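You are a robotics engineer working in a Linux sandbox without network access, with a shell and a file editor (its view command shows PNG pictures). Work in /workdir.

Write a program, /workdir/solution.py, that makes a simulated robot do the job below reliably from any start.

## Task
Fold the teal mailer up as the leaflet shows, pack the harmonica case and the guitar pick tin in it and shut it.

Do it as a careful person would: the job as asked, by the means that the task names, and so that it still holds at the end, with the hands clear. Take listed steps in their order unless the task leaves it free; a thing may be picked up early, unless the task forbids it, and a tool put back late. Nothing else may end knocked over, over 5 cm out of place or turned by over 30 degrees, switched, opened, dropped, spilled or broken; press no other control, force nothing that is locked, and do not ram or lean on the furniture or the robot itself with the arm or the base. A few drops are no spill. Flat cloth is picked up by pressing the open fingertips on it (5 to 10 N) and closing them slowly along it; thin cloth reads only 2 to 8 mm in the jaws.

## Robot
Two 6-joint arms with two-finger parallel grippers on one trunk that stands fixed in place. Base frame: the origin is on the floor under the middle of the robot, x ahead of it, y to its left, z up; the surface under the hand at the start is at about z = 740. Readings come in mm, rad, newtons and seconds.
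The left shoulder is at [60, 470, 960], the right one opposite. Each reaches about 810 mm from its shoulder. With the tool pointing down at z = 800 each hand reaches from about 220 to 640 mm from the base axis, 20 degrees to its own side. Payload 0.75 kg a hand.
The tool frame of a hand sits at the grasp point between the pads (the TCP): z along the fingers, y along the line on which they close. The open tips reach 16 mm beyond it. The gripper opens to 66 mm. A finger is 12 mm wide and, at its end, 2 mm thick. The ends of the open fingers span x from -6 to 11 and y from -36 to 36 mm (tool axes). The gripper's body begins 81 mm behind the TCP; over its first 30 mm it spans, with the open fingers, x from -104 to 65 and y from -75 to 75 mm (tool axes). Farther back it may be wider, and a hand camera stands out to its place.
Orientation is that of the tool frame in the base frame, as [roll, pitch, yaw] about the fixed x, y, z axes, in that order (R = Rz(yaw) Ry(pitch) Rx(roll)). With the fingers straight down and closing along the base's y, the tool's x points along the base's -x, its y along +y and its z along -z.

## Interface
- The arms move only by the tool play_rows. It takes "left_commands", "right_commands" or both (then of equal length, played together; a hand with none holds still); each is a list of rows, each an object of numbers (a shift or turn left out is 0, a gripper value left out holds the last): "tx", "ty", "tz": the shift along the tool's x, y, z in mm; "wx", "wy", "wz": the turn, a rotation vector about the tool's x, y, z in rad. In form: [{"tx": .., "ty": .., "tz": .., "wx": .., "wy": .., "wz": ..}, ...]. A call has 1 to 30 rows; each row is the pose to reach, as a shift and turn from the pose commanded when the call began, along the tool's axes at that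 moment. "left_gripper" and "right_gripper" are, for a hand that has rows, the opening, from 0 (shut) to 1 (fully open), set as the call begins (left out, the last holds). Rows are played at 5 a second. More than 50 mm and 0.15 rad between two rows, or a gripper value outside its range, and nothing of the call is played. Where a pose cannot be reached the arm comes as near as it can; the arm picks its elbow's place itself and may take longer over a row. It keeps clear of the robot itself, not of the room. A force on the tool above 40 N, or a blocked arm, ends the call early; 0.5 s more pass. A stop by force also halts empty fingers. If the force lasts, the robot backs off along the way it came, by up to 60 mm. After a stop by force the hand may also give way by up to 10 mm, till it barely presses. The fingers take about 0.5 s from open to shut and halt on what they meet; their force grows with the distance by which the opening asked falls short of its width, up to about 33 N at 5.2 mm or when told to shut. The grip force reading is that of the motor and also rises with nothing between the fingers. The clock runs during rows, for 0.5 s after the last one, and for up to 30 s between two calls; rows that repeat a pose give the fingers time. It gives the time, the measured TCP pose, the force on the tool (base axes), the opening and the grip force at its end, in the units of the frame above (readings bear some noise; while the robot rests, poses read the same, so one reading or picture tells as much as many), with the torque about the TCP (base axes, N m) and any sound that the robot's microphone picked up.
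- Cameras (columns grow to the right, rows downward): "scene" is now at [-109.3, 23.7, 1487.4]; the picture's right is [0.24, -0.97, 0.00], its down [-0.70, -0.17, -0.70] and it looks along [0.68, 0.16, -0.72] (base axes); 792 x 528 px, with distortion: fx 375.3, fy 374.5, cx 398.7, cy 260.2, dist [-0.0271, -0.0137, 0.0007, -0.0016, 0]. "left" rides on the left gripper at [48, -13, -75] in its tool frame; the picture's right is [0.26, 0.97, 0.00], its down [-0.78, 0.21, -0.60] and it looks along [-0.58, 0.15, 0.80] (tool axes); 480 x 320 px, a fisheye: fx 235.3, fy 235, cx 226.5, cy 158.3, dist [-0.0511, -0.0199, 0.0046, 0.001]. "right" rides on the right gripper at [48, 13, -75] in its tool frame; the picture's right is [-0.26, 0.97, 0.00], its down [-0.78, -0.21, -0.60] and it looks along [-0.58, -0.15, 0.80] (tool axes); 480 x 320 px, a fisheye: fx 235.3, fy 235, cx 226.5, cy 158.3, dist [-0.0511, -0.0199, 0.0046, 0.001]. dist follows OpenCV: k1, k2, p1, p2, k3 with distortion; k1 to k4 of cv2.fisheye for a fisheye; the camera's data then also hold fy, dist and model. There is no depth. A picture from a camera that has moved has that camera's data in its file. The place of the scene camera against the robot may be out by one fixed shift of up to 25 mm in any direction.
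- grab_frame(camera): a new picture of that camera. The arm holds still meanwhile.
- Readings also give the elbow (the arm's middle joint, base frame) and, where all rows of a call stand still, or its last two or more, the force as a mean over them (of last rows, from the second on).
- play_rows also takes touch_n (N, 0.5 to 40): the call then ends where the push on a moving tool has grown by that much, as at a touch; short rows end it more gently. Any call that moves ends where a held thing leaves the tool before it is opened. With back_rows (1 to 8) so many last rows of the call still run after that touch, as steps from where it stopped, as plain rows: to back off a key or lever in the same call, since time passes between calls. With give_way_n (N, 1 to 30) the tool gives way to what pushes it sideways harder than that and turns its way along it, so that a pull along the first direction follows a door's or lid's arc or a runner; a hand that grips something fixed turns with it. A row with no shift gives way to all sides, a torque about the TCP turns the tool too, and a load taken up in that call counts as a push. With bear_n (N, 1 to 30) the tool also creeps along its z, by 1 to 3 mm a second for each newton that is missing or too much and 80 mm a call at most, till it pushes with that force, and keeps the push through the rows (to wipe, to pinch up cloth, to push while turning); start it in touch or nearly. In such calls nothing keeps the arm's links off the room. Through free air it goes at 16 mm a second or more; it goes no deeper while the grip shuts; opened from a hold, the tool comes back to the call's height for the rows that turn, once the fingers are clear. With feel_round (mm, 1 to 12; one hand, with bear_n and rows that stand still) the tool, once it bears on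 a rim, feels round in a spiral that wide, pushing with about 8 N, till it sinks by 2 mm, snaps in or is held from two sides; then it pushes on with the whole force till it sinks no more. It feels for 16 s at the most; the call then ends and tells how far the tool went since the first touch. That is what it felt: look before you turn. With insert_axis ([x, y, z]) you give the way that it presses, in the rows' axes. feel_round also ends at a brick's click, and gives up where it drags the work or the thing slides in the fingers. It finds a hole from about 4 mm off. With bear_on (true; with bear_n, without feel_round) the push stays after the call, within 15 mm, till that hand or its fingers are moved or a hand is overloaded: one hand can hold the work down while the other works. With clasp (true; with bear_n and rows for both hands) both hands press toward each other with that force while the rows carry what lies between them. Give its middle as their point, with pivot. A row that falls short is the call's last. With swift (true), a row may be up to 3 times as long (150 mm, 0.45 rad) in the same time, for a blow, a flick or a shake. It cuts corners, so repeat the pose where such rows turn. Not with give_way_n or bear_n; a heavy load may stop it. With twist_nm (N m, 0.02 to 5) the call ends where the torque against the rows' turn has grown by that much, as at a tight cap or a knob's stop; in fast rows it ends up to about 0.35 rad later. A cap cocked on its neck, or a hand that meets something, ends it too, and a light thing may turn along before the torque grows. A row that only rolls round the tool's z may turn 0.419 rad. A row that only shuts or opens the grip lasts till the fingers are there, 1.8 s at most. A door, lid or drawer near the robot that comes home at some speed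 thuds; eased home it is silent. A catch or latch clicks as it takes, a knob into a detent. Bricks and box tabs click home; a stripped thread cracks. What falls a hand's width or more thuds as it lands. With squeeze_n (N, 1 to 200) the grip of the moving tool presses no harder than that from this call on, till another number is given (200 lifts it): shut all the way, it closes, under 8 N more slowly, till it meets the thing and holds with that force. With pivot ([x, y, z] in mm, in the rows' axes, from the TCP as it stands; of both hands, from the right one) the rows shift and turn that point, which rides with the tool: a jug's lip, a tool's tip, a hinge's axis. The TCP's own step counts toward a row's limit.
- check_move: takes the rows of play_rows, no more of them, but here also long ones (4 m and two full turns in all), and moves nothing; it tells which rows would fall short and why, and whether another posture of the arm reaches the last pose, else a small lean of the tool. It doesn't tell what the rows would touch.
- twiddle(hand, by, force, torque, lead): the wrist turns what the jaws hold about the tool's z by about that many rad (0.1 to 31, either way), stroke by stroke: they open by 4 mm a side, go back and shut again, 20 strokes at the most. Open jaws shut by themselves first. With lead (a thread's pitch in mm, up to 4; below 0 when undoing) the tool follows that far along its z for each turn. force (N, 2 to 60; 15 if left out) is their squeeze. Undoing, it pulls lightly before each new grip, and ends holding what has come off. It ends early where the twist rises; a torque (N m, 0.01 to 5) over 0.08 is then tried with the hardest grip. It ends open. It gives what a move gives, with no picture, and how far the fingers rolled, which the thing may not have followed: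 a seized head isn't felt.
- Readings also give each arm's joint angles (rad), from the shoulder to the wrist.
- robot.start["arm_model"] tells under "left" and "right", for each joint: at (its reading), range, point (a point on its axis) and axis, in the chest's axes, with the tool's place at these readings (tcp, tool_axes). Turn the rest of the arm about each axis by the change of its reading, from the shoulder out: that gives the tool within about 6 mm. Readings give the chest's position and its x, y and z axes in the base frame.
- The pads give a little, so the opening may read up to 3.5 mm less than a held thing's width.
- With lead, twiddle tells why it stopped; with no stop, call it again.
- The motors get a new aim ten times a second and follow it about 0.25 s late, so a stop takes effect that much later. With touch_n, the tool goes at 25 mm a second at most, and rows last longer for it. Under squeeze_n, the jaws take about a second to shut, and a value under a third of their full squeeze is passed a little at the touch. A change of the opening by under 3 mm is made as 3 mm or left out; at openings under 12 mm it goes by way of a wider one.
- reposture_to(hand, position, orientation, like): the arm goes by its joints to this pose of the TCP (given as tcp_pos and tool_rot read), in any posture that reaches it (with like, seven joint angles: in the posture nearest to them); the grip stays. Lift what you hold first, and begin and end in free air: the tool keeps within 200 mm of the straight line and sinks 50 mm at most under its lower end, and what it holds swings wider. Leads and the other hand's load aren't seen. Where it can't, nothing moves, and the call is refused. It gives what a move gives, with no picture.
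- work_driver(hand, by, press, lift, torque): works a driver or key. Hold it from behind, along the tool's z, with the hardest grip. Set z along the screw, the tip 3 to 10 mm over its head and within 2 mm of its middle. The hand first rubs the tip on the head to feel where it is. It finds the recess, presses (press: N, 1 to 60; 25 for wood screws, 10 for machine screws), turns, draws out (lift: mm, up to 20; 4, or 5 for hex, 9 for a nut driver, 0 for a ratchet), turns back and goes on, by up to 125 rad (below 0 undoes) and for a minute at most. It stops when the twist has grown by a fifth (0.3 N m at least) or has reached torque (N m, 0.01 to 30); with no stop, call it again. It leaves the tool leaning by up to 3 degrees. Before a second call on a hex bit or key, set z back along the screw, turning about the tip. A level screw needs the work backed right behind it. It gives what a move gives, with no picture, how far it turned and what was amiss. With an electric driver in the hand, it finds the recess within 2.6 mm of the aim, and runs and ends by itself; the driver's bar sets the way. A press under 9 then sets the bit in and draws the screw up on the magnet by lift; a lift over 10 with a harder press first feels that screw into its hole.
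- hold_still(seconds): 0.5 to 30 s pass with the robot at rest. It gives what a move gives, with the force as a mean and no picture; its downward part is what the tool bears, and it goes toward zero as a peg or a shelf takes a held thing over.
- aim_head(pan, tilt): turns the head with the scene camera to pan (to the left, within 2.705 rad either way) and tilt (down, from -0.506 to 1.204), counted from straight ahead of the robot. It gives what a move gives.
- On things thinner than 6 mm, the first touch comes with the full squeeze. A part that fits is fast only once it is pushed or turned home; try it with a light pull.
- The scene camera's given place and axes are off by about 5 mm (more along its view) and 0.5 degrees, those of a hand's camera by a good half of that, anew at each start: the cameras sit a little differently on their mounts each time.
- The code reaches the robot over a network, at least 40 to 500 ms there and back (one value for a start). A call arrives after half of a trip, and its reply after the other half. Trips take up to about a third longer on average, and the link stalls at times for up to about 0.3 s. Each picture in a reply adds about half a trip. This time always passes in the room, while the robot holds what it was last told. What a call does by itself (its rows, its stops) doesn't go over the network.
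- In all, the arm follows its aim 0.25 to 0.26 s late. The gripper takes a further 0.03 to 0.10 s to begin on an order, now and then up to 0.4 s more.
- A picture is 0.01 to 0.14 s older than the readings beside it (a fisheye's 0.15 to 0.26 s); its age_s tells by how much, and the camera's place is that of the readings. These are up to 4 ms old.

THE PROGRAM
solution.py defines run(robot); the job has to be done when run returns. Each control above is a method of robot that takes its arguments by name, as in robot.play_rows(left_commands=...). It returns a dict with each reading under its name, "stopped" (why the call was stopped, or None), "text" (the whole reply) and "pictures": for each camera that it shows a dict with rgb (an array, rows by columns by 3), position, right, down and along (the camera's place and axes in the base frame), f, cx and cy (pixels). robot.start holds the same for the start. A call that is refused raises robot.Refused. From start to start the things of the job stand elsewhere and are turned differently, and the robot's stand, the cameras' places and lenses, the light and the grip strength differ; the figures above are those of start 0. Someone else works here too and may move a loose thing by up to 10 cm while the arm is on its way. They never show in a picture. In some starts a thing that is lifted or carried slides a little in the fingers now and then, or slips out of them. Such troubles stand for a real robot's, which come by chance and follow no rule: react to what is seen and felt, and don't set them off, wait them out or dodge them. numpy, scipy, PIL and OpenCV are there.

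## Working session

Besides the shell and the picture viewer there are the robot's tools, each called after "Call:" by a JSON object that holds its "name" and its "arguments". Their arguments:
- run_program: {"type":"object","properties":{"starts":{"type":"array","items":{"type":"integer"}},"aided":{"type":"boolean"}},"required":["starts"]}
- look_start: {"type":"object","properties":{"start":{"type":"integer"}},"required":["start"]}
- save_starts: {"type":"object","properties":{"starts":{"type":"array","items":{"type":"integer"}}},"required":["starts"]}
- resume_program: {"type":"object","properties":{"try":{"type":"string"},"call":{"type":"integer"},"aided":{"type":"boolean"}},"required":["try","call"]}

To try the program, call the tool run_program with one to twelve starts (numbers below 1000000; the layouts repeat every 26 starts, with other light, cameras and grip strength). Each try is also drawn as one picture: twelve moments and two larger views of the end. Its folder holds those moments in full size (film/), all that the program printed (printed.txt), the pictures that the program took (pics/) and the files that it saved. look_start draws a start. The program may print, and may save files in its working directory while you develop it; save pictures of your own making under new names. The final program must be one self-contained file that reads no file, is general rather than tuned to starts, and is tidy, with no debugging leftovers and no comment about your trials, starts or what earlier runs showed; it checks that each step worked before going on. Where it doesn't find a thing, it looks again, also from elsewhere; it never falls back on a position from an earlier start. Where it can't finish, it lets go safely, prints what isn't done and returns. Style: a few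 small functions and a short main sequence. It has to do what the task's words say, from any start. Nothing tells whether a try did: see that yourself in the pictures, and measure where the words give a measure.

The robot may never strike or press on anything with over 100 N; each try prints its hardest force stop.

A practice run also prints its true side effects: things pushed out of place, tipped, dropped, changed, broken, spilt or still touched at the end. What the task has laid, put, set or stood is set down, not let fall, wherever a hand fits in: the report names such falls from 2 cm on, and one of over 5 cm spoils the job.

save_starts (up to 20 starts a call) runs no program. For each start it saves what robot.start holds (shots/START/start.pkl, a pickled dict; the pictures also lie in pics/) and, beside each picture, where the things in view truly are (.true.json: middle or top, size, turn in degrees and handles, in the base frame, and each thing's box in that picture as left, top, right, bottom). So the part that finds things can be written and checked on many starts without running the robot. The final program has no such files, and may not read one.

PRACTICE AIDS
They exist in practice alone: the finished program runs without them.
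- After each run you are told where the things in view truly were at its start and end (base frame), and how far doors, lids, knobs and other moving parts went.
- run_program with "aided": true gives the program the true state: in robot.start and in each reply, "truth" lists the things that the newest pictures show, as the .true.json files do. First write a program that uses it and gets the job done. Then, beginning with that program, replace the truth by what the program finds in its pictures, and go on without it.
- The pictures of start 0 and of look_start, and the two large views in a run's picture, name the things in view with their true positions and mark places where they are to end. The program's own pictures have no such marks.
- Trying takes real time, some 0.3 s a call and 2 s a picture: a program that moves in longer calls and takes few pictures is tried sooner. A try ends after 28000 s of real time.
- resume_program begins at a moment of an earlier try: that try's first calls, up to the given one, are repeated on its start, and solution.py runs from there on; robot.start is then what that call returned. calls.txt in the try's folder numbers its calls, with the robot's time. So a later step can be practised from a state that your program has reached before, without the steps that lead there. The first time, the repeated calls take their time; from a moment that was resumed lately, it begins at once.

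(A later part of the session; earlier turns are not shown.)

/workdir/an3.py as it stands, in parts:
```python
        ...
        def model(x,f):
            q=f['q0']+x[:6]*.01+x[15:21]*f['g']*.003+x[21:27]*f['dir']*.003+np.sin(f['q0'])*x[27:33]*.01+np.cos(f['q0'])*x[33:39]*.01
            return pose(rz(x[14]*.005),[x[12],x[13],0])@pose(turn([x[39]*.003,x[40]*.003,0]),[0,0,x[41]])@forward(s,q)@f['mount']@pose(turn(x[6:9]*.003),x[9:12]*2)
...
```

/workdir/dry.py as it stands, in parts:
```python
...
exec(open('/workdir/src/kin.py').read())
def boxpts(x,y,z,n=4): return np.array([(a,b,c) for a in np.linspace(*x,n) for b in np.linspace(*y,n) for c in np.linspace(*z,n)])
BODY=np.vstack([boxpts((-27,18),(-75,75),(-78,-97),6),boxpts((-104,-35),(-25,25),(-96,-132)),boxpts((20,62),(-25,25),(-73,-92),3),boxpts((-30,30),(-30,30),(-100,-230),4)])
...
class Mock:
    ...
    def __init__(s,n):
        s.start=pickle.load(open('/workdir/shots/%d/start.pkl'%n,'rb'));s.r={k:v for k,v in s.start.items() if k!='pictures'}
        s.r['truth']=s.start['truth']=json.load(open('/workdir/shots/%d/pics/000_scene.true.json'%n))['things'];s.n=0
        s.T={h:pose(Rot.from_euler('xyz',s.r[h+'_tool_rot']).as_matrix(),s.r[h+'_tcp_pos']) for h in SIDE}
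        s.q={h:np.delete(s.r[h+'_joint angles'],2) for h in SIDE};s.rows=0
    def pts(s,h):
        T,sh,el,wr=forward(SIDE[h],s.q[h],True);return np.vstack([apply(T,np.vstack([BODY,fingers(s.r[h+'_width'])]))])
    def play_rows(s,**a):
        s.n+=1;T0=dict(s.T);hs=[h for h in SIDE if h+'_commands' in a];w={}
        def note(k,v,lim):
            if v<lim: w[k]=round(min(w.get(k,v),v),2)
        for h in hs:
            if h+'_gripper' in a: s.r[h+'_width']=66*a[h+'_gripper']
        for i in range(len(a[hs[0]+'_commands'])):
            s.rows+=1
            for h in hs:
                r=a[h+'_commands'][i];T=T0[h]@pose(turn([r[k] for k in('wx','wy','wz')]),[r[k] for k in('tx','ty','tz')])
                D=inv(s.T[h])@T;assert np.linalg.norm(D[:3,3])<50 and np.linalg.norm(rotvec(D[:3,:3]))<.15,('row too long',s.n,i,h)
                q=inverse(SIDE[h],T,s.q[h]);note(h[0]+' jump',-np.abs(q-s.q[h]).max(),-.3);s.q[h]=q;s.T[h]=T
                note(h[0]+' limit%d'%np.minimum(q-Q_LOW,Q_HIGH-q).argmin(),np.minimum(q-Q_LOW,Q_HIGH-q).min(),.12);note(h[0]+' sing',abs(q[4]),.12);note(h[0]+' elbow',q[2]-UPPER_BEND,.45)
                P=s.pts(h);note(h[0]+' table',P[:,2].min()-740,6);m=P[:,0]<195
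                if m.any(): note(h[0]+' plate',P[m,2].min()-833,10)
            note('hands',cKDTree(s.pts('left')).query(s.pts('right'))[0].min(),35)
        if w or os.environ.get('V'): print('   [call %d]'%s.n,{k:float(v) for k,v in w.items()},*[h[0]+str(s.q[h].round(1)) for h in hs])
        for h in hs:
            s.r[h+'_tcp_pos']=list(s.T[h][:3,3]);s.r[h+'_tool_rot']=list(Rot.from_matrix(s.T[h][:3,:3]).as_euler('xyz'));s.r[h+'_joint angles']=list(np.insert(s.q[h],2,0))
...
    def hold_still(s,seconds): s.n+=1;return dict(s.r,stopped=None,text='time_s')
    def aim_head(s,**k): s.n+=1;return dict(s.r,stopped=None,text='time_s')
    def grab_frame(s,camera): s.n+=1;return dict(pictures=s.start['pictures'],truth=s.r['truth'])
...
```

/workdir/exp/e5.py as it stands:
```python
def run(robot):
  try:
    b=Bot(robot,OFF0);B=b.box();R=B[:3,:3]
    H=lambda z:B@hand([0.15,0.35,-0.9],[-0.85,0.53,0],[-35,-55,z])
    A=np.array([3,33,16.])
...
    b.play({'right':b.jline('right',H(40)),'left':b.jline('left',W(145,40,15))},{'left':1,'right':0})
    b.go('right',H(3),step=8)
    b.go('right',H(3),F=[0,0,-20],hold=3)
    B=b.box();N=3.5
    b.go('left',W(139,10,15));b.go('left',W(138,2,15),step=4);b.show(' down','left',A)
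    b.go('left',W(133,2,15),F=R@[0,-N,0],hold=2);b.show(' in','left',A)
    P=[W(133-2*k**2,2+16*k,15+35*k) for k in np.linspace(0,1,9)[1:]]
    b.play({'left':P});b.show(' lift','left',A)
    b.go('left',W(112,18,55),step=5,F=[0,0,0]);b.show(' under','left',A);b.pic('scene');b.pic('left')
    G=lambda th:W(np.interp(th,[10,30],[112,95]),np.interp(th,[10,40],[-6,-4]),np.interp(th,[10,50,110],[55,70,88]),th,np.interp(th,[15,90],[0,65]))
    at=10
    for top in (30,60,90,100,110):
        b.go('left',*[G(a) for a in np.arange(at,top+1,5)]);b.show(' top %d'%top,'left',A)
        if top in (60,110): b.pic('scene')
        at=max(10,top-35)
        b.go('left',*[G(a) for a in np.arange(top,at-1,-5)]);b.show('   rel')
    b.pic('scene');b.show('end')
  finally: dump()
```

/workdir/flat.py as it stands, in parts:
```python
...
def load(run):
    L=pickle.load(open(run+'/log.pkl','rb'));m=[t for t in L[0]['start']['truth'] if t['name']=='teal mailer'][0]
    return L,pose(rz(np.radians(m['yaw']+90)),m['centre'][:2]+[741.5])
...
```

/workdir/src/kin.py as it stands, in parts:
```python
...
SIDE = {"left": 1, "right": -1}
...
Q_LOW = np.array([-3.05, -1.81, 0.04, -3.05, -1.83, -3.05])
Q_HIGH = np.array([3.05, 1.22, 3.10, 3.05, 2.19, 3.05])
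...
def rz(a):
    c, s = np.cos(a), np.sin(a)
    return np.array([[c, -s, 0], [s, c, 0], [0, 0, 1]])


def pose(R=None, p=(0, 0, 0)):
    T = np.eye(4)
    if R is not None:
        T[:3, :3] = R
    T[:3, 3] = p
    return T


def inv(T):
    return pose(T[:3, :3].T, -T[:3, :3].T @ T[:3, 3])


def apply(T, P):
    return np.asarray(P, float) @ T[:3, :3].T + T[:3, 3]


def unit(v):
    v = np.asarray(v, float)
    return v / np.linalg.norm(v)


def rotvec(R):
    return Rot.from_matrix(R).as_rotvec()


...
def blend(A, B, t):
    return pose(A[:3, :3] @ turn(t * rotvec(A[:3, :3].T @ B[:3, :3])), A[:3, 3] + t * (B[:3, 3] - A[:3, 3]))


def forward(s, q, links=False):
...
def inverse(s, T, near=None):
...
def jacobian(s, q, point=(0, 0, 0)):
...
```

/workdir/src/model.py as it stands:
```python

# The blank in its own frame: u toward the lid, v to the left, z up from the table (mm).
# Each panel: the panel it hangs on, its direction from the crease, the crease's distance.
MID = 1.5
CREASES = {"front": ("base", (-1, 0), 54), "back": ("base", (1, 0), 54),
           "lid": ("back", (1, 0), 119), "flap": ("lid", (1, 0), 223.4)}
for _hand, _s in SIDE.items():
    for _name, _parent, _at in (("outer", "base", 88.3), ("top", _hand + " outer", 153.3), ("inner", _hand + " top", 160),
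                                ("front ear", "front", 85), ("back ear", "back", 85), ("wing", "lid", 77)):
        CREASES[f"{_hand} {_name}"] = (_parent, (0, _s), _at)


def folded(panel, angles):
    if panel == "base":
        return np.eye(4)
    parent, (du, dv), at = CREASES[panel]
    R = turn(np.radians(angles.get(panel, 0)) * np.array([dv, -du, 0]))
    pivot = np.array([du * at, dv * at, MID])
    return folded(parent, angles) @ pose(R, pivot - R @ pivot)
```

```bash
cd /workdir; cat > an8.py <<'EOF'
from flat import *
np.set_printoptions(precision=2)
D=pickle.load(open('track.pkl','rb'))
for k,(Q,C,G) in D.items():
    s=SIDE[k[1]];st=pickle.load(open('shots/%d/start.pkl'%k[0],'rb'));p0=np.array(st[k[1]+'_tcp_pos']);R0=Rot.from_euler('xyz',st[k[1]+'_tool_rot']).as_matrix()
    T=[forward(s,c) for c in C];Ji=np.array([np.linalg.inv(jacobian(s,c)) for c in C]);P=np.array([t[:3,3]-p0 for t in T])
    g=G@[.3,.8,1.0]/np.array([1,1,1,1,1,1]);g/=np.array([1,10,5,1,1,1])
    def sim(x):
        w=x[3:6]*1e-3;tw=np.c_[x[:3]+np.cross(w,P),np.tile(w,(len(P),1))];c=(C+np.einsum('nij,nj->ni',Ji,tw))*1e3
        mid=c+g*np.r_[0,x[6:8],x[8],x[8],0];wd=x[9:15]+abs(g)*np.r_[0,x[15:17],0,0,0]
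        e=np.clip(Q[:-1]*1e3,(mid-wd)[1:],(mid+wd)[1:])-Q[1:]*1e3
        return (e*[1,1,.6,.3,.4,.2])
    o=least_squares(lambda x:np.r_[sim(x).ravel(),x[15:17]*.02],np.r_[np.zeros(9),3,5,4,5,5,5,3,3],loss='soft_l1');x=o.x;e=sim(x)/[1,1,.6,.3,.4,.2]
    print(k,'t',x[:3],'w',x[3:6],'vert',rotvec(np.diag([-1,1,-1.])@R0.T)*1e3,'\n    sag',x[6:9],'band',x[9:15],x[15:17],'rms',e.std(0),'g',g[:,1].min().round(2),g[:,1].max().round(2),g[:,2].mean().round(2))
    if k==(0,'right'):
        dC=np.diff(C,axis=0)*1e3;dQ=np.diff(Q,axis=0)*1e3
        for j in (0,1,2):
            print(j,' '.join('%.0f:%.1f'%(a,b) for a,b in sorted(zip(dQ[:,j],-e[:,j]))))
EOF
python3 an8.py
```

```text
(0, 'left') t [ 0.57 -0.88  5.9 ] w [-11.16 -11.43   1.33] vert [-12.61  -8.98   3.65] 
    sag [19.76  7.5   2.86] band [2.66 0.32 2.84 4.85 4.78 4.2 ] [16.07  5.73] rms [1.12 1.62 2.58 3.08 2.43 4.24] g 0.6 1.09 0.93
(0, 'right') t [0.05 0.69 6.4 ] w [ 12.45 -11.11  -1.01] vert [10.62 -9.97 -5.65] 
    sag [19.36  6.2   6.79] band [ 2.91  0.99 -1.22  3.84  3.69  3.77] [15.01  9.87] rms [1.09 1.37 2.25 2.91 2.1  3.07] g 0.43 1.03 0.95
0 -618:-3.0 -602:-2.0 -281:-3.4 -190:-1.1 -126:0.1 -89:-0.5 -85:-1.1 -33:-1.7 -28:1.5 -20:-1.4 -15:0.8 -13:-0.0 -13:-0.9 -8:0.4 -7:1.3 -6:1.0 -5:-0.3 -3:-1.2 -2:-1.9 -2:-1.8 -2:-1.7 -1:-0.3 -1:-1.2 -1:-0.3 -1:-1.0 -1:-0.2 -1:-0.9 -1:1.4 -1:-0.9 -1:-0.8 -1:-0.8 -1:0.7 -1:-0.7 -1:-0.4 -1:-0.7 -1:-0.7 -1:-0.1 -1:-0.6 -1:2.3 -1:-0.6 -1:-0.6 -1:0.3 -0:-0.4 -0:-0.3 -0:-0.3 -0:-0.5 -0:-0.3 -0:-0.2 -0:-0.2 -0:-0.2 -0:-0.2 -0:-0.2 -0:-0.2 -0:-0.2 -0:-0.6 -0:-0.2 -0:-0.1 0:-0.5 0:-0.0 0:-0.0 0:-0.0 0:-0.0 0:-0.0 0:-0.0 0:0.0 0:1.0 0:-0.4 0:0.5 0:0.1 0:0.1 0:0.1 0:0.1 0:0.2 0:0.2 0:0.2 0:0.2 0:1.6 0:0.2 0:0.2 0:-0.1 0:0.2 0:0.3 0:0.7 0:0.2 0:0.3 0:-0.1 0:0.4 1:0.5 1:0.6 1:0.7 1:0.9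 1:0.7 1:0.8 1:-0.3 1:0.9 1:0.9 1:1.0 1:0.7 2:-0.2 2:-1.7 2:-2.5 2:0.2 2:2.5 3:1.3 3:0.9 4:-4.7 4:-2.0 6:1.2 8:-0.5 9:-0.4 9:-0.5 11:0.8 11:-0.0 13:1.6 13:1.8 15:-1.9 15:0.4 18:0.8 34:0.0 49:0.1 163:1.5 198:1.2 262:-2.7 442:-0.7 517:2.3
1 -601:-0.8 -388:-0.5 -250:0.9 -177:-3.3 -147:-0.6 -143:0.3 -51:-0.4 -28:0.3 -18:0.3 -7:-1.7 -2:-1.9 -2:-1.9 -2:-1.6 -1:-1.3 -1:-1.3 -1:-0.9 -1:-0.8 -1:-0.8 -1:-0.8 -1:0.9 -1:-0.6 -1:-0.6 -1:-0.5 -0:-0.5 -0:-0.5 -0:-0.4 -0:-0.4 -0:-0.4 -0:-0.4 -0:-0.3 -0:-0.3 -0:-0.3 -0:-0.3 -0:-0.3 -0:-0.3 -0:-0.3 -0:-1.3 -0:-0.2 -0:-0.1 -0:-0.0 -0:-0.0 0:-0.0 0:-0.0 0:-0.0 0:-0.0 0:-0.0 0:-0.0 0:0.1 0:0.1 0:0.1 0:0.1 0:0.1 0:0.1 0:0.1 0:-1.5 0:0.1 0:0.1 0:-0.6 0:0.2 0:0.2 0:0.2 0:-0.5 0:0.3 0:0.4 0:-1.5 1:0.5 1:0.5 1:0.6 1:-0.9 1:0.7 1:0.7 1:0.7 1:0.9 1:1.0 1:0.5 1:1.3 2:5.1 2:1.7 2:1.7 2:0.8 2:2.0 3:0.4 3:1.6 4:0.1 4:2.3 4:2.1 5:-1.6 5:-0.5 5:-0.3 5:0.6 5:-1.2 5:-1.2 5:3.3 5:2.7 6:-1.7 6:2.3 7:1.7 8:2.9 9:-1.4 10:-0.2 11:0.3 12:2.4 12:-1.6 12:-0.8 15:-2.0 16:-2.4 16:-0.8 17:1.2 17:0.3 18:1.1 18:-0.3 20:1.8 21:0.9 22:-0.7 23:-3.2 25:1.8 26:0.4 27:-1.5 30:2.0 65:-0.6 74:-0.6 117:6.4 154:0.3 584:-0.6 682:-1.4
2 -1064:-0.2 -610:2.4 -380:1.2 -379:-2.3 -223:-9.3 -132:1.7 -71:1.0 -71:2.3 -56:-0.4 -43:-1.7 -34:-6.2 -15:-2.9 -14:3.7 -13:0.5 -12:1.1 -5:-5.5 -4:-4.3 -4:-4.0 -3:-3.4 -3:-3.8 -3:-2.7 -3:-2.5 -2:-2.0 -2:-1.9 -2:-1.8 -2:-1.5 -1:-1.4 -1:-1.3 -1:-1.2 -1:-0.9 -1:-0.5 -1:-0.7 -1:-0.7 -1:-0.6 -1:-0.5 -0:-0.5 -0:-0.7 -0:-0.3 -0:-0.3 -0:-0.3 -0:-0.3 -0:-0.2 -0:-0.2 -0:-0.1 -0:-0.0 -0:-0.0 0:-0.0 0:-0.0 0:-0.0 0:-0.0 0:-0.0 0:-0.0 0:0.0 0:0.1 0:0.1 0:0.2 0:-0.8 0:-4.0 0:0.3 0:0.3 0:-2.1 0:0.3 1:0.5 1:0.5 1:0.5 1:0.7 1:-1.6 1:0.7 1:0.8 1:1.0 1:0.3 1:0.5 1:1.5 1:1.2 2:0.3 2:-0.6 3:-2.9 3:-3.2 3:-2.8 3:-0.3 3:1.3 3:1.0 3:2.5 4:2.4 4:1.8 4:3.8 4:4.1 5:1.9 5:3.1 5:4.0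 5:1.6 5:-1.0 6:-6.2 6:2.8 6:0.7 6:0.6 6:-0.3 6:-1.3 7:0.2 8:-2.3 8:-1.0 9:2.9 10:0.6 11:-0.3 12:0.2 12:-3.1 12:0.8 12:-2.6 13:0.5 14:4.1 15:2.3 18:5.8 19:-3.5 20:2.0 25:2.4 30:-1.2 34:-3.3 64:-0.2 81:-4.9 96:0.7 116:1.3 270:-1.2 438:0.4 641:2.2 692:-0.4
(1, 'left') t [ 0.89 -1.05  5.74] w [-14.45 -10.81   0.4 ] vert [-12.6   -8.99   1.65] 
    sag [17.01  8.93  6.77] band [3.36 6.35 8.55 4.24 5.85 4.72] [ 7.99 -1.14] rms [1.6  1.75 2.33 1.9  2.59 2.77] g 0.49 1.05 0.92
(1, 'right') t [-0.71 -0.41  8.38] w [ 17.46 -11.63   2.16] vert [12.62 -8.96 -5.65] 
    sag [22.7   5.26  3.18] band [3.29 3.62 0.82 4.54 3.58 4.54] [11.4   7.18] rms [1.53 1.87 2.36 2.23 2.49 3.22] g 0.61 1.03 0.95
(2, 'left') t [-0.06  0.05  9.43] w [-17.29 -11.11  -0.15] vert [-13.62  -9.96   5.66] 
    sag [21.35  4.92  2.65] band [ 3.15  2.64 16.62  4.53  4.22  4.22] [14.26 -9.67] rms [1.32 1.66 2.37 2.16 2.42 2.9 ] g 0.64 0.99 0.9
(2, 'right') t [0.81 0.99 5.13] w [  6.97 -13.33  -0.57] vert [  8.61 -11.98  -3.64] 
    sag [17.88  5.67  3.38] band [3.76 6.49 5.57 4.63 4.11 5.1 ] [9.9  1.62] rms [1.29 1.46 2.36 3.55 2.37 4.44] g 0.62 1.14 0.96
```

```bash
cd /workdir; cat > src/arm2.py <<'EOF'

import pickle, json
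np.set_printoptions(suppress=True,linewidth=200,precision=1)
LOG=[]
STIFF=np.array([55,290,230,60,110,20.])
TIP=np.array([3.,0,16])
def droop(s,q):
    T,sh,el,wr=forward(s,q,True)
    load=-jacobian(s,q,[-20,0,-100])[2]
    side=rz(-s*q[0])[:,0]
    load[1]+=.3*(el-sh)@side+.8*(wr-sh)@side;load[2]+=.8*(wr-el)@side
    sag=load*[0,.0195,.012,.04,.04,0]
    return sag*1e-3,np.array([3.2,3.5+.012*load[1],6.5,4.4,4.2,4.4])*1e-3
class Bot:
    def __init__(self, robot, off, fresh=True):
        self.robot=robot; self.read=robot.start; self.off=off; self.truth=robot.start.get('truth');self.cmd={}
        for h in SIDE:
            p=np.round(self.read[h+'_tcp_pos'],1)+[0,0,6];o=list(self.read[h+'_tool_rot'])
            self.read=robot.reposture_to(hand=h,position=list(map(float,p)),orientation=o,like=list(self.read[h+'_joint angles']))
            self.cmd[h]=pose(Rot.from_euler('xyz',o).as_matrix(),p)
        self.want={h:self.true(h) for h in SIDE}; self.at={h:self.q(h)+off[h] for h in SIDE};self.F={h:np.zeros(3) for h in SIDE}
        self.way={h:np.zeros(6) for h in SIDE};self.trim={h:np.zeros((2,6)) for h in SIDE};self.moved={h:np.zeros(6) for h in SIDE}
    def measured(self,h):
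        return pose(Rot.from_euler('xyz',self.read[h+'_tool_rot']).as_matrix(),self.read[h+'_tcp_pos'])
    def q(self,h):
        q=np.delete(np.array(self.read[h+'_joint angles'],float),2);f=inverse(SIDE[h],self.measured(h),q)
        return q if f is None or np.abs(f-q).max()>.02 else f
    def true(self,h): return forward(SIDE[h],self.q(h)+self.off[h])
    def comp(self,h,path,F=None):
        s=SIDE[h];out=[];at=self.at[h];way=self.way[h];self.moved[h]=np.zeros(6)
        F0=self.F[h];F=F0 if F is None else np.array(F,float)
        for k,T in enumerate(path):
            q=inverse(s,T,at);f=(F0+(F-F0)*(k+1)/len(path)) if F.ndim==1 else F[min(k,len(F)-1)]
            assert q is not None and (q>Q_LOW).all() and (q<Q_HIGH).all(),(h,T[:3,3],q)
            m=np.abs(q-at)>np.array([1,1,1.5,3,2,4])*1e-3;d=np.sign(q-at)
            self.moved[h]=np.where(m,np.where(d==way,self.moved[h],0)+np.abs(q-at),self.moved[h])
            way=np.where(m,d,way);at=np.where(m,q,at);sag,band=droop(s,q)
            out.append(forward(s,q-self.off[h]+way*band-sag-self.trim[h][0]-self.trim[h][1]*way+jacobian(s,q,TIP)[:3].T@f/STIFF/1000))
        self.want[h]=path[-1];self.F[h]=f;self.at[h]=at;self.way[h]=way
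        return out
    def play(self,paths,grip={},F={},free=False,**kw):
        n=max(len(p) for p in paths.values())
        paths={h:self.comp(h,list(p)+[p[-1]]*(n-len(p)),F.get(h)) for h,p in paths.items()}
        for i in range(0,n,30):
            a=dict(kw)
            for h,p in paths.items():
                rows=[]
                for T in p[i:i+30]:
                    D=inv(self.cmd[h])@T
                    rows.append(dict(zip(('tx','ty','tz','wx','wy','wz'),map(float,np.r_[D[:3,3],rotvec(D[:3,:3])]))))
                a[h+'_commands']=rows
                if h in grip: a[h+'_gripper']=float(grip[h])
            r=self.robot.play_rows(**a); self.read=r; self.truth=r.get('truth')
            for h,p in paths.items(): self.cmd[h]=p[i:i+30][-1]
            LOG.append(dict(cmd={h:self.cmd[h].copy() for h in SIDE},want=dict(self.want),moved=list(paths),read={k:v for k,v in r.items() if k not in('pictures','truth')}))
            ex=[l for l in r['text'].split('\n') if not l.startswith(('left_','right_','chest','head','time_s','stop','left joints','right joints'))]
            if r['stopped']: raise RuntimeError(r['stopped'])
            if r['stopped'] or ex: print('  !!',r['time_s'],r['stopped'],ex)
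        if free:
            for h in paths:
                q=self.q(h)+self.off[h];e=np.clip(q-self.at[h],-.005,.005)*(self.moved[h]>0)
                self.trim[h]+=.2*np.array([e,e*self.way[h]]);self.at[h]=q
        return r
    def settle(self,h,pt=TIP,tol=(1.5,1.5,.8),n=4):
        for i in range(n):
            e=apply(self.true(h),pt)-apply(self.want[h],pt)
            if (np.abs(e)<tol).all(): break
            self.play({h:[self.want[h]]*2},free=True)
        return i
    def line(self,h,goals,step=25,rstep=0.1):
        out=[];A=self.want[h]
        for B in goals:
            n=int(np.ceil(max(np.linalg.norm(B[:3,3]-A[:3,3])/step,np.linalg.norm(rotvec(A[:3,:3].T@B[:3,:3]))/rstep,1e-3)))
            out+=[blend(A,B,(i+1)/n) for i in range(n)];A=B
        return out
    def jline(self,h,B):
        s=SIDE[h];a=inverse(s,self.want[h],self.q(h));b=inverse(s,B,a)
        assert b is not None,B
        for n in range(1,200):
            P=[forward(s,a+(b-a)*i/n) for i in range(n+1)]
            if all(np.linalg.norm(x[:3,3]-y[:3,3])<28 and np.linalg.norm(rotvec(x[:3,:3].T@y[:3,:3]))<0.1 for x,y in zip(P,P[1:])): return P[1:]
    def go(self,h,*goals,grip=None,step=25,F=None,hold=0,**kw):
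        return self.play({h:self.line(h,goals,step)+[goals[-1]]*hold},{} if grip is None else {h:grip},{h:F},**kw)
    def jgo(self,h,goal,grip=None):
        return self.play({h:self.jline(h,goal)},{} if grip is None else {h:grip},free=True)
    def pic(self,c):
        r=self.robot.grab_frame(camera=c);self.truth=r.get('truth')
        LOG.append(dict(pic=c,data=r['pictures'][c],truth=self.truth,true={h:self.true(h) for h in SIDE},read={k:v for k,v in self.read.items() if k not in('pictures','truth')}))
        return r['pictures'][c]
    def box(self):
        m=[t for t in self.truth if t['name']=='teal mailer']
        if m: self.B=pose(rz(np.radians(m[0]['yaw']+90)),m[0]['centre'][:2]+[740]);self.m=m[0]
        return self.B
    def show(self,tag,h=None,pt=TIP,only=None):
        B=self.box();m=self.m
        a={''.join(w[0] for w in t['name'].split()[2:]):t['now'] for t in self.truth if 'now' in t}
        s=''
        if h: s='tip %s err %s F %s w %.1f'%(apply(inv(B)@self.true(h),pt),B[:3,:3].T@(apply(self.true(h),pt)-apply(self.want[h],pt)),B[:3,:3].T@np.array(self.read[h+'_contact_force']),self.read[h+'_width'])
        print(tag,s,'| %d %d %d y%d t%d'%(*m['centre'],m['yaw']+90,m['tilt']),' '.join('%s %.0f'%(k,v) for k,v in sorted(a.items()) if abs(v)>0.7 and (only is None or k in only)))
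def hand(z,y,p,pt=TIP):
    z=unit(z);y=unit(np.array(y,float)-z*np.dot(y,z));R=np.c_[np.cross(y,z),y,z];return pose(R,np.array(p,float)-R@pt)
def up(T,d): return pose(T[:3,:3],T[:3,3]+[0,0,d])
def dump(): pickle.dump(LOG,open('log.pkl','wb'));print('\n'*3000)
OFF0={'left':np.array([1.6,-7.4,7.7,4.5,-10.1,8.7])*1e-3,'right':np.array([2.7,-6,9.3,-21.3,.4,13.5])*1e-3}
def sind(a): return np.sin(np.radians(a))
def cosd(a): return np.cos(np.radians(a))
EOF
python3 - <<'EOF'
s=open('/workdir/dry.py').read()
s=s.replace("    def aim_head(","""    def reposture_to(s,hand,position,orientation,like=None):
        s.n+=1;s.T[hand]=pose(Rot.from_euler('xyz',orientation).as_matrix(),position);s.q[hand]=inverse(SIDE[hand],s.T[hand],s.q[hand]);return dict(s.r,stopped=None,text='time_s')
    def aim_head(""")
# emulate sag and dead band so that the wanted pose is what is checked
s=s.replace("s.q[h]=q;s.T[h]=T","s.q[h]=q;s.T[h]=T;sg,bd=droop(SIDE[h],q);s.a[h]=np.clip(s.a[h],q+sg-bd,q+sg+bd)")
s=s.replace(";s.rows=0",";s.rows=0;s.a=dict(s.q)").replace("forward(SIDE[h],s.q[h],True);return","forward(SIDE[h],s.a[h],True);return")
s=s.replace("s.r[h+'_tcp_pos']=list(s.T[h][:3,3]);s.r[h+'_tool_rot']=list(Rot.from_matrix(s.T[h][:3,:3]).as_euler('xyz'));s.r[h+'_joint angles']=list(np.insert(s.q[h],2,0))","T=forward(SIDE[h],s.a[h]);s.r[h+'_tcp_pos']=list(T[:3,3]);s.r[h+'_tool_rot']=list(Rot.from_matrix(T[:3,:3]).as_euler('xyz'));s.r[h+'_joint angles']=list(np.insert(s.a[h],2,0))")
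s=s.replace("def boxpts","a=open('/workdir/src/arm2.py').read();exec(a[a.index('def droop'):a.index('class Bot')])\ndef boxpts",1)
open('/workdir/dry.py','w').write(s)
s=open('/workdir/exp/e5.py').read()
s=s.replace("{'left':1,'right':0})","{'left':1,'right':0},free=True)").replace("b.go('left',W(139,10,15));b.go('left',W(138,2,15),step=4);","b.go('left',W(138,12,15),free=True);b.show(' near','left',A);b.go('left',W(137,1,15),step=4,free=True);b.show(' low','left',A);print(b.settle('left',A));")
s=s.replace("W(133,2,15)","W(133,1,15)").replace("2+16*k","1+17*k")
open('/workdir/exp/e5.py','w').write(s)
EOF
./mk src/kin.py src/model.py src/arm2.py exp/e5.py; python3 dry.py
```

```text
   [call 5] {'r table': -1.67} r[ 1.   0.7  1.8  0.2  0.3 -0.3]
ok 25 calls 186 rows
```

Call:
{"name": "run_program", "arguments": {"starts": [0], "aided": true}}

```text
start 0: the program ran to its end; ended at 56 s after 25 calls; force stops 0; side effects: parcel is still touched; picture: runs/015_start0/film.png
truly, at the start (base frame, mm): teal mailer middle [358.0, 16.0, 741.0], turned -89.0 degrees; harmonica case middle [367.0, 301.0, 751.0], turned -97.0 degrees; teal mailer inside top [362.0, 16.0, 743.0], turned -89.0 degrees; guitar pick tin middle [395.0, -320.0, 749.0], turned -50.0 degrees; teal mailer right inner wall middle [362.0, -176.0, 741.0], turned to 0.0 degrees (shut 90.0, open 0.0); teal mailer right wall top middle [361.0, -141.0, 741.0], turned to 0.0 degrees (shut 90.0, open 0.0); teal mailer left wall top middle [355.0, 173.0, 741.0], turned to 0.0 degrees (shut 90.0, open 0.0); teal mailer left outer wall middle [356.0, 137.0, 741.0], turned to -0.0 degrees (shut 90.0, open 0.0); teal mailer left front ear middle [271.0, 123.0, 741.0], turned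 to -0.0 degrees (shut 90.0, open 0.0); teal mailer left inner wall middle [354.0, 208.0, 741.0], turned to 0.0 degrees (shut 90.0, open 0.0); teal mailer right outer wall middle [361.0, -105.0, 741.0], turned to -0.0 degrees (shut 90.0, open 0.0); teal mailer right back ear middle [445.0, -91.0, 741.0], turned to 0.0 degrees (shut 90.0, open 0.0); teal mailer left back ear middle [441.0, 127.0, 741.0], turned to 0.0 degrees (shut 90.0, open 0.0); teal mailer right front ear middle [275.0, -94.0, 741.0], turned to -0.0 degrees (shut 90.0, open 0.0); teal mailer front wall middle [272.0, 14.0, 741.0], turned to 0.0 degrees (shut 90.0, open 0.0); teal mailer back wall middle [445.0, 18.0, 741.0], turned to -0.0 degrees (shut 90.0, open 0.0)
truly, at the end (base frame, mm): teal mailer middle [359.0, 17.0, 741.0], turned -89.0 degrees; harmonica case middle [367.0, 301.0, 751.0], turned -97.0 degrees; teal mailer inside top [363.0, 17.0, 743.0], turned -89.0 degrees; guitar pick tin middle [395.0, -320.0, 749.0], turned -50.0 degrees; teal mailer right front ear middle [276.0, -93.0, 742.0], turned to 0.0 degrees (shut 90.0, open 0.0); teal mailer front wall middle [273.0, 16.0, 742.0], turned to 0.0 degrees (shut 90.0, open 0.0); teal mailer right outer wall middle [361.0, -104.0, 741.0], turned to 0.0 degrees (shut 90.0, open 0.0); teal mailer right wall top middle [361.0, -139.0, 742.0], turned to -0.0 degrees (shut 90.0, open 0.0); teal mailer right back ear middle [446.0, -90.0, 742.0], turned to 0.0 degrees (shut 90.0, open 0.0); teal mailer back wall middle [446.0, 19.0, 742.0], turned to -0.0 degrees (shut 90.0, open 0.0); teal mailer left back ear middle [443.0, 127.0, 742.0], turned to 0.0 degrees (shut 90.0, open 0.0); teal mailer right inner wall middle [362.0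, -175.0, 742.0], turned to -0.0 degrees (shut 90.0, open 0.0); teal mailer left outer wall middle [358.0, 138.0, 742.0], turned to 0.0 degrees (shut 90.0, open 0.0); teal mailer left wall top middle [357.0, 174.0, 742.0], turned to -0.0 degrees (shut 90.0, open 0.0); teal mailer left front ear middle [273.0, 125.0, 742.0], turned to 0.0 degrees (shut 90.0, open 0.0); teal mailer left inner wall middle [357.0, 210.0, 742.0], turned to -0.0 degrees (shut 90.0, open 0.0)
truly, parts that move: teal mailer right inner wall turns from 90 (shut) to 0 (open) degrees: 0 at the start, 0 to 0 on the way, -0 at the end; teal mailer right wall top turns from 90 (shut) to 0 (open) degrees: 0 at the start, 0 to 0 on the way, -0 at the end; teal mailer left wall top turns from 90 (shut) to 0 (open) degrees: 0 at the start, 0 to 0 on the way, -0 at the end; teal mailer left outer wall turns from 90 (shut) to 0 (open) degrees: -0 at the start, -0 to -0 on the way, 0 at the end; teal mailer left front ear turns from 90 (shut) to 0 (open) degrees: -0 at the start, -0 to -0 on the way, 0 at the end; teal mailer left inner wall turns from 90 (shut) to 0 (open) degrees: 0 at the start, 0 to 0 on the way, -0 at the end; teal mailer right outer wall turns from 90 (shut) to 0 (open) degrees: -0 at the start, -0 to -0 on the way, 0 at the end; teal mailer right back ear turns from 90 (shut) to 0 (open) degrees: 0 at the start, 0 to 0 on the way, 0 at the end
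```

```bash
cd /workdir; ./last 6
```

```text
/workdir/runs/015_start0
 near tip [182.  136.8  11.3] err [-1.  -1.2 -0.7] F [-4.5  1.9  2.2] w 65.9 | 359 18 741 y1 t0 
 low tip [183.  136.8   1.5] err [ 0.  -0.2  0.5] F [-5.5  4.4  2.4] w 65.9 | 359 18 741 y1 t0 
0
 down tip [183.  136.8   1.5] err [ 0.  -0.2  0.5] F [-5.5  4.4  2.4] w 65.9 | 359 18 741 y1 t0 
 in tip [181.7 131.3   1.4] err [-1.3 -1.7  0.4] F [-3.5  6.3  3.2] w 65.9 | 359 18 741 y1 t0 
 lift tip [173.3 118.2  18.4] err [ -9.7 -13.8   0.4] F [0.5 0.2 1.2] w 65.9 | 359 17 741 y1 t0 llw 1
 under tip [180.7 110.7  16.9] err [-2.4 -2.3 -1.1] F [-5.4  2.2  2.2] w 65.9 | 359 17 741 y1 t0 llw 1
 top 30 tip [167.   96.6  56.9] err [-1.8  0.6 -3.8] F [ 4.  -1.  -3.3] w 65.9 | 359 17 741 y1 t0 llw 1
   rel  | 359 17 741 y1 t0 llw 1
 top 60 tip [122.8  96.9 109.2] err [-0.5  0.9 -1.3] F [ 4.4 -2.9 -2.2] w 65.9 | 359 17 741 y1 t0 llw 1
   rel  | 359 17 741 y1 t0 llw 1
 top 90 tip [ 59.6  96.3 128.8] err [ 0.1  0.3 -1.7] F [ 2.9 -3.2 -1.1] w 65.9 | 359 17 741 y1 t0 
   rel  | 359 17 741 y1 t0 llw 1
 top 100 tip [ 35.8  94.4 129.6] err [-1.3 -1.6  0.1] F [ 3.  -2.8 -1.4] w 65.9 | 359 17 741 y1 t0 
   rel  | 359 17 741 y1 t0 llw 1
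 top 110 tip [ 14.8  94.7 122.5] err [-0.2 -1.3 -2.1] F [ 2.4 -2.9 -1.8] w 65.9 | 359 17 741 y1 t0 
   rel  | 359 17 741 y1 t0 
end  | 359 17 741 y1 t0 
```

View /workdir/v/a.png

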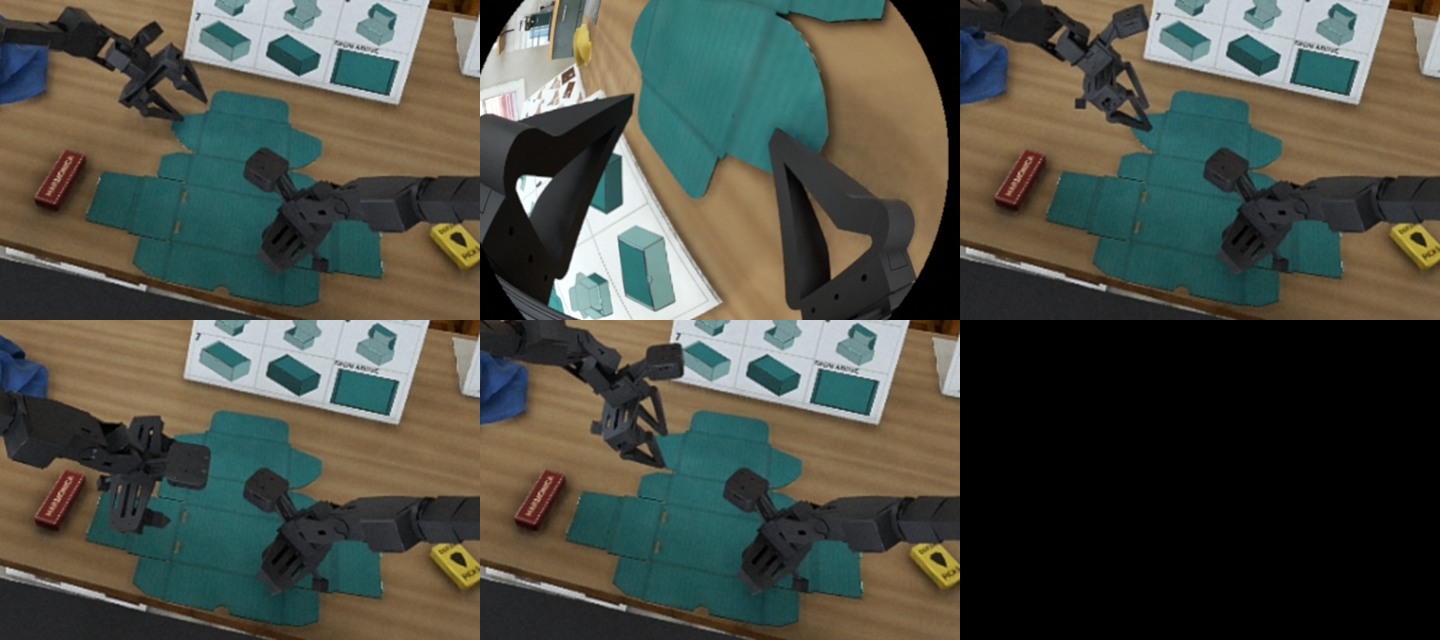

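```bash
cd /workdir; cat > exp/e7.py <<'EOF'
def flick(b,h,crease,p,n,angle,N=5,tilt=10,rows=5,roll=0.,finger=1,lean=0,tag=''):
    B=b.box();n=unit([n[0],n[1],0]);A=np.array([3,33.*finger,16]);Z=np.array([0,0,1.])
    z=-sind(tilt)*n-cosd(tilt)*Z+np.tan(np.radians(lean))*np.cross(Z,n)
    def T(out,hgt,a=0):
        M=folded(crease,{crease:a});R=folded(crease,{crease:a*roll})[:3,:3]
        y=R@(cosd(tilt)*n-sind(tilt)*Z)*finger
        return B@hand(R@z,y,apply(M,np.r_[p,hgt]+out*n),A)
    b.go(h,up(b.want[h],max(0,800-b.want[h][2,3])),F=[0,0,0]);b.jgo(h,T(4,45),grip=1)
    b.go(h,T(3,10),free=True);b.go(h,T(2.5,-1),step=4);b.show(tag+' low',h,A)
    push=lambda a:B[:3,:3]@folded(crease,{crease:a})[:3,:3]@(-N*n)
    b.go(h,T(0,-.5),F=push(0),hold=1);b.show('   in',h,A)
    al=angle*(np.arange(1,rows+1)/rows)**1.3
    b.play({h:[T(0,.5,a) for a in al]},F={h:[push(a) for a in al]});b.show('   up',h,A)
    b.go(h,T(15,.5,angle),F=[0,0,0]);b.show('   off')
def run(robot):
  try:
    b=Bot(robot,OFF0);B=b.box();R=B[:3,:3]
    H=lambda z:B@hand([0.15,0.35,-0.9],[-0.85,0.53,0],[0,-45,z])
    b.jgo('right',H(40),grip=0)
    b.go('right',H(3),step=8)
    b.go('right',H(3),F=[0,0,-22],hold=3)
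    flick(b,'left','left front ear',(-80,134),(0,1),50,tag='ear')
    flick(b,'left','left outer',(-49.3,205),(-1,0),35,tag='side u',rows=6)
    b.pic('scene')
    flick(b,'left','back',(129,95),(-.89,.45),45,roll=.6,tag='G',rows=6)
    b.pic('scene');b.pic('left')
  finally: dump()
EOF
./mk src/kin.py src/model.py src/arm2.py exp/e7.py; V=1 python3 dry.py 2>&1 | cut -c1-150 | grep -E "call.*\{'|Err|ok"
```

```text
   [call 5] {'r table': -6.78} r[ 0.9  0.7  1.7  0.3  0.4 -0.3]
ok 29 calls 102 rows
```

Call:
{"name": "run_program", "arguments": {"starts": [0], "aided": true}}

```text
start 0: the program ran to its end; ended at 43 s after 29 calls; force stops 0; side effects: parcel is still touched; picture: runs/016_start0/film.png
truly, at the start (base frame, mm): teal mailer middle [358.0, 16.0, 741.0], turned -89.0 degrees; harmonica case middle [367.0, 301.0, 751.0], turned -97.0 degrees; teal mailer inside top [362.0, 16.0, 743.0], turned -89.0 degrees; guitar pick tin middle [395.0, -320.0, 749.0], turned -50.0 degrees; teal mailer right inner wall middle [362.0, -176.0, 741.0], turned to 0.0 degrees (shut 90.0, open 0.0); teal mailer right wall top middle [361.0, -141.0, 741.0], turned to 0.0 degrees (shut 90.0, open 0.0); teal mailer left wall top middle [355.0, 173.0, 741.0], turned to 0.0 degrees (shut 90.0, open 0.0); teal mailer left outer wall middle [356.0, 137.0, 741.0], turned to -0.0 degrees (shut 90.0, open 0.0); teal mailer left front ear middle [271.0, 123.0, 741.0], turned to -0.0 degrees (shut 90.0, open 0.0); teal mailer left inner wall middle [354.0, 208.0, 741.0], turned to 0.0 degrees (shut 90.0, open 0.0); teal mailer right outer wall middle [361.0, -105.0, 741.0], turned to -0.0 degrees (shut 90.0, open 0.0); teal mailer right back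 ear middle [445.0, -91.0, 741.0], turned to 0.0 degrees (shut 90.0, open 0.0); teal mailer left back ear middle [441.0, 127.0, 741.0], turned to 0.0 degrees (shut 90.0, open 0.0); teal mailer right front ear middle [275.0, -94.0, 741.0], turned to -0.0 degrees (shut 90.0, open 0.0); teal mailer front wall middle [272.0, 14.0, 741.0], turned to 0.0 degrees (shut 90.0, open 0.0); teal mailer back wall middle [445.0, 18.0, 741.0], turned to -0.0 degrees (shut 90.0, open 0.0)
truly, at the end (base frame, mm): teal mailer middle [360.0, 17.0, 741.0], turned -90.0 degrees; harmonica case middle [367.0, 301.0, 751.0], turned -97.0 degrees; teal mailer inside top [364.0, 17.0, 743.0], turned -90.0 degrees; guitar pick tin middle [395.0, -320.0, 749.0], turned -50.0 degrees; teal mailer right outer wall middle [360.0, -104.0, 742.0], turned to 0.0 degrees (shut 90.0, open 0.0); teal mailer left back ear middle [444.0, 126.0, 742.0], turned to 0.0 degrees (shut 90.0, open 0.0); teal mailer left lid wing middle [531.0, 119.0, 742.0], turned to 1.2 degrees (shut 90.0, open 0.0); teal mailer front wall middle [274.0, 16.0, 742.0], turned to 0.0 degrees (shut 90.0, open 0.0); teal mailer back wall middle [446.0, 17.0, 741.0], turned to -0.0 degrees (shut 90.0, open 0.0); teal mailer right front ear middle [275.0, -93.0, 742.0], turned to 0.0 degrees (shut 90.0, open 0.0); teal mailer right back ear middle [445.0, -92.0, 742.0], turned to 0.0 degrees (shut 90.0, open 0.0); teal mailer right wall top middle [361.0, -140.0, 742.0], turned to -0.0 degrees (shut 90.0, open 0.0); teal mailer lid middle [531.0, 18.0, 742.0], turned to 0.1 degrees (shut 90.0, open 0.0); teal mailer left outer wall middle [359.0, 138.0, 742.0], turned to 0.0 degrees (shut 90.0, open 0.0); teal mailer right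 inner wall middle [361.0, -175.0, 742.0], turned to -0.0 degrees (shut 90.0, open 0.0); teal mailer left wall top middle [359.0, 174.0, 742.0], turned to 0.8 degrees (shut 90.0, open 0.0)
truly, parts that move: teal mailer right inner wall turns from 90 (shut) to 0 (open) degrees: 0 at the start, 0 to 0 on the way, -0 at the end; teal mailer right wall top turns from 90 (shut) to 0 (open) degrees: 0 at the start, 0 to 0 on the way, -0 at the end; teal mailer left wall top turns from 90 (shut) to 0 (open) degrees: 0 at the start, 0 to 0.9 on the way, 0.8 at the end; teal mailer left outer wall turns from 90 (shut) to 0 (open) degrees: -0 at the start, -0 to -0 on the way, 0 at the end; teal mailer left front ear turns from 90 (shut) to 0 (open) degrees: -0 at the start, -0 to 45.4 on the way, 18.3 at the end; teal mailer left inner wall turns from 90 (shut) to 0 (open) degrees: 0 at the start, 0 to 1.1 on the way, 1.1 at the end; teal mailer right outer wall turns from 90 (shut) to 0 (open) degrees: -0 at the start, -0 to -0 on the way, 0 at the end; teal mailer right back ear turns from 90 (shut) to 0 (open) degrees: 0 at the start, 0 to 0 on the way, 0 at the end
```

```bash
cd /workdir; ./last 3
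```

```text
/workdir/runs/016_start0
ear low tip [-80.9 138.6   0.3] err [-0.9  2.1  1.3] F [-3.5  8.4 14.7] w 65.9 | 359 17 741 y1 t0 
   in tip [-80.8 135.    0.2] err [-0.8  1.   0.7] F [-2.9 10.7  7.2] w 65.9 | 359 17 741 y1 t0 
   up tip [-81.2 120.7  35.9] err [-1.2  3.4 -2.5] F [-0.4  4.9  0.9] w 65.9 | 359 17 741 y1 t0 lfe 45
   off  | 359 17 741 y1 t0 lfe 18
side u low tip [-51.5 205.8   0.6] err [0.3 0.8 1.6] F [-1.4  1.7 12.2] w 65.9 | 359 17 741 y1 t0 lfe 18
   in tip [-49.2 205.1   0.4] err [0.1 0.1 0.9] F [-8.1  3.3  8.7] w 65.9 | 359 17 741 y1 t0 lfe 18
   up tip [-40.3 190.5  69.3] err [9.  6.  1.7] F [ 0.2  0.2 -2.4] w 65.9 | 359 17 741 y1 t0 lfe 18 liw 1 lwt 1
   off  | 359 17 741 y1 t0 lfe 18 liw 1 lwt 1
G low tip [128.5  93.5   1.2] err [ 1.7 -2.6  2.2] F [-1.   0.5  1.3] w 65.9 | 359 17 741 y1 t0 
   in tip [126.1  95.3   0.9] err [-0.2 -1.9  1.4] F [-6.8  3.4  2. ] w 65.9 | 360 17 741 y0 t0 
   up tip [107.6  92.2  60.5] err [ 2.5 -4.7  6.7] F [ 3.6 -3.4 -1.7] w 65.9 | 360 17 741 y0 t0 llw 1 lwt 1
   off  | 360 17 741 y0 t0 llw 1 lwt 1
```

View /workdir/v/a.png

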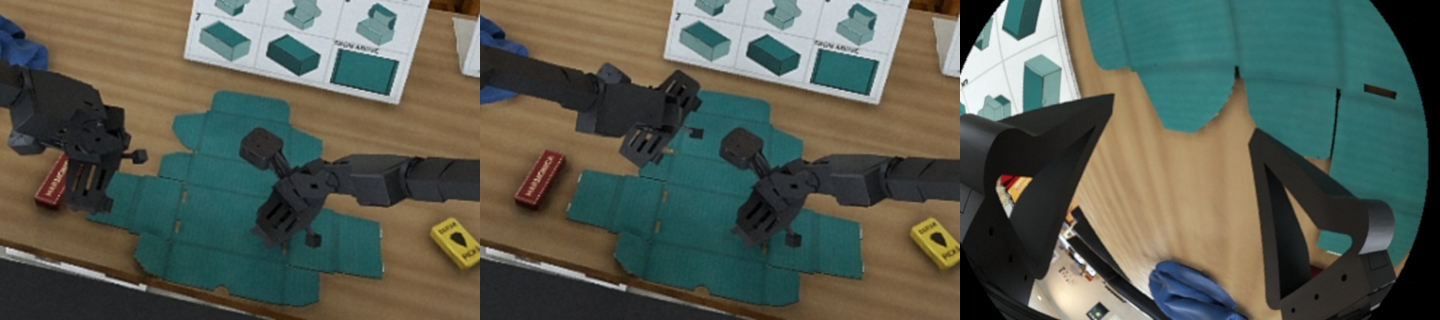

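```bash
cd /workdir; python3 - <<'EOF'
s=open('exp/e7.py').read()
fl=s[:s.index('def run')].replace("T(2.5,-1)","T(2.5,0)").replace("T(0,-.5)","T(0,0)")
open('exp/lib.py','w').write(fl)
EOF
cat > exp/e8.py <<'EOF'
def run(robot):
  try:
    b=Bot(robot,OFF0);B=b.box();R=B[:3,:3]
    H=lambda z:B@hand([0.15,0.35,-0.9],[-0.85,0.53,0],[0,-45,z])
    b.jgo('right',H(40),grip=0)
    b.go('right',H(3),step=8)
    b.go('right',H(3),F=[0,0,-22],hold=3)
    flick(b,'left','left wing',(183,132.2),(0,1),45,tag='wing',N=4)
    A=np.array([3,33,16.]);B=b.box()
    def W(v,z,t,th=0,s=0,u=183): return B@folded('back',{'back':th})@hand([-sind(t)*sind(s),-sind(t)*cosd(s),-cosd(t)],[cosd(t)*sind(s),cosd(t)*cosd(s),-sind(t)],[u,v,z],A)
    b.go('left',W(145,25,52),free=True);b.go('left',W(140,3,52),step=8,free=True);b.go('left',W(125,3,52),step=8);b.show(' under','left',A)
    b.go('left',W(120,16,60),W(100,22,70),step=6);b.show(' under','left',A);b.pic('scene');b.pic('left')
    G=lambda th:W(np.interp(th,[10,30],[100,88]),np.interp(th,[10,40],[0,-2]),np.interp(th,[10,30,110],[72,85,90]),th,np.interp(th,[20,90],[0,60]),np.interp(th,[20,70],[183,160]))
    at=10
    for top in (30,60,90,100,110,120):
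        b.go('left',*[G(a) for a in np.arange(at,top+1,5)]);b.show(' top %d'%top,'left',A)
        if top in (60,110): b.pic('scene')
        at=max(10,top-40)
        b.go('left',*[G(a) for a in np.arange(top,at-1,-5)]);b.show('   rel')
    b.pic('scene');b.show('end')
  finally: dump()
EOF
cat > dr <<'EOF'
#!/bin/bash
cd /workdir; ./mk src/kin.py src/model.py src/arm2.py exp/lib.py "$1"; python3 dry.py $2 2>&1 | cut -c1-170 | grep -E "call.*\{'|Err|ok|line"
EOF
chmod +x dr; ./dr exp/e8.py
```

```text
   [call 5] {'r table': -6.78} r[ 0.9  0.7  1.7  0.3  0.4 -0.3]
   [call 31] {'l jump': -1.55, 'l limit5': 0.11, 'l sing': 0.0} l[ 1.   0.3  2.2  0.7 -0.1 -1.4]
   [call 32] {'l jump': -1.56, 'l limit5': 0.11, 'l sing': 0.01} l[ 0.6  0.5  1.7  0.9  0.8 -1.5]
ok 33 calls 261 rows
```

```bash
cd /workdir; python3 - <<'EOF'
s=open('exp/e8.py').read()
a=s.index("    def W(");e=s.index("\n",a)
s=s[:a]+"""    def W(v,z,t,th=0,s=0,u=183):
        M=folded('back',{'back':min(th,95)})[:3,:3]
        return B@hand(M@[-sind(t)*sind(s),-sind(t)*cosd(s),-cosd(t)],M@[cosd(t)*sind(s),cosd(t)*cosd(s),-sind(t)],apply(folded('back',{'back':th}),[u,v,z]),A)"""+s[e:]
open('exp/e8.py','w').write(s)
EOF
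./dr exp/e8.py
```

```text
   [call 5] {'r table': -6.78} r[ 0.9  0.7  1.7  0.3  0.4 -0.3]
ok 33 calls 261 rows
```

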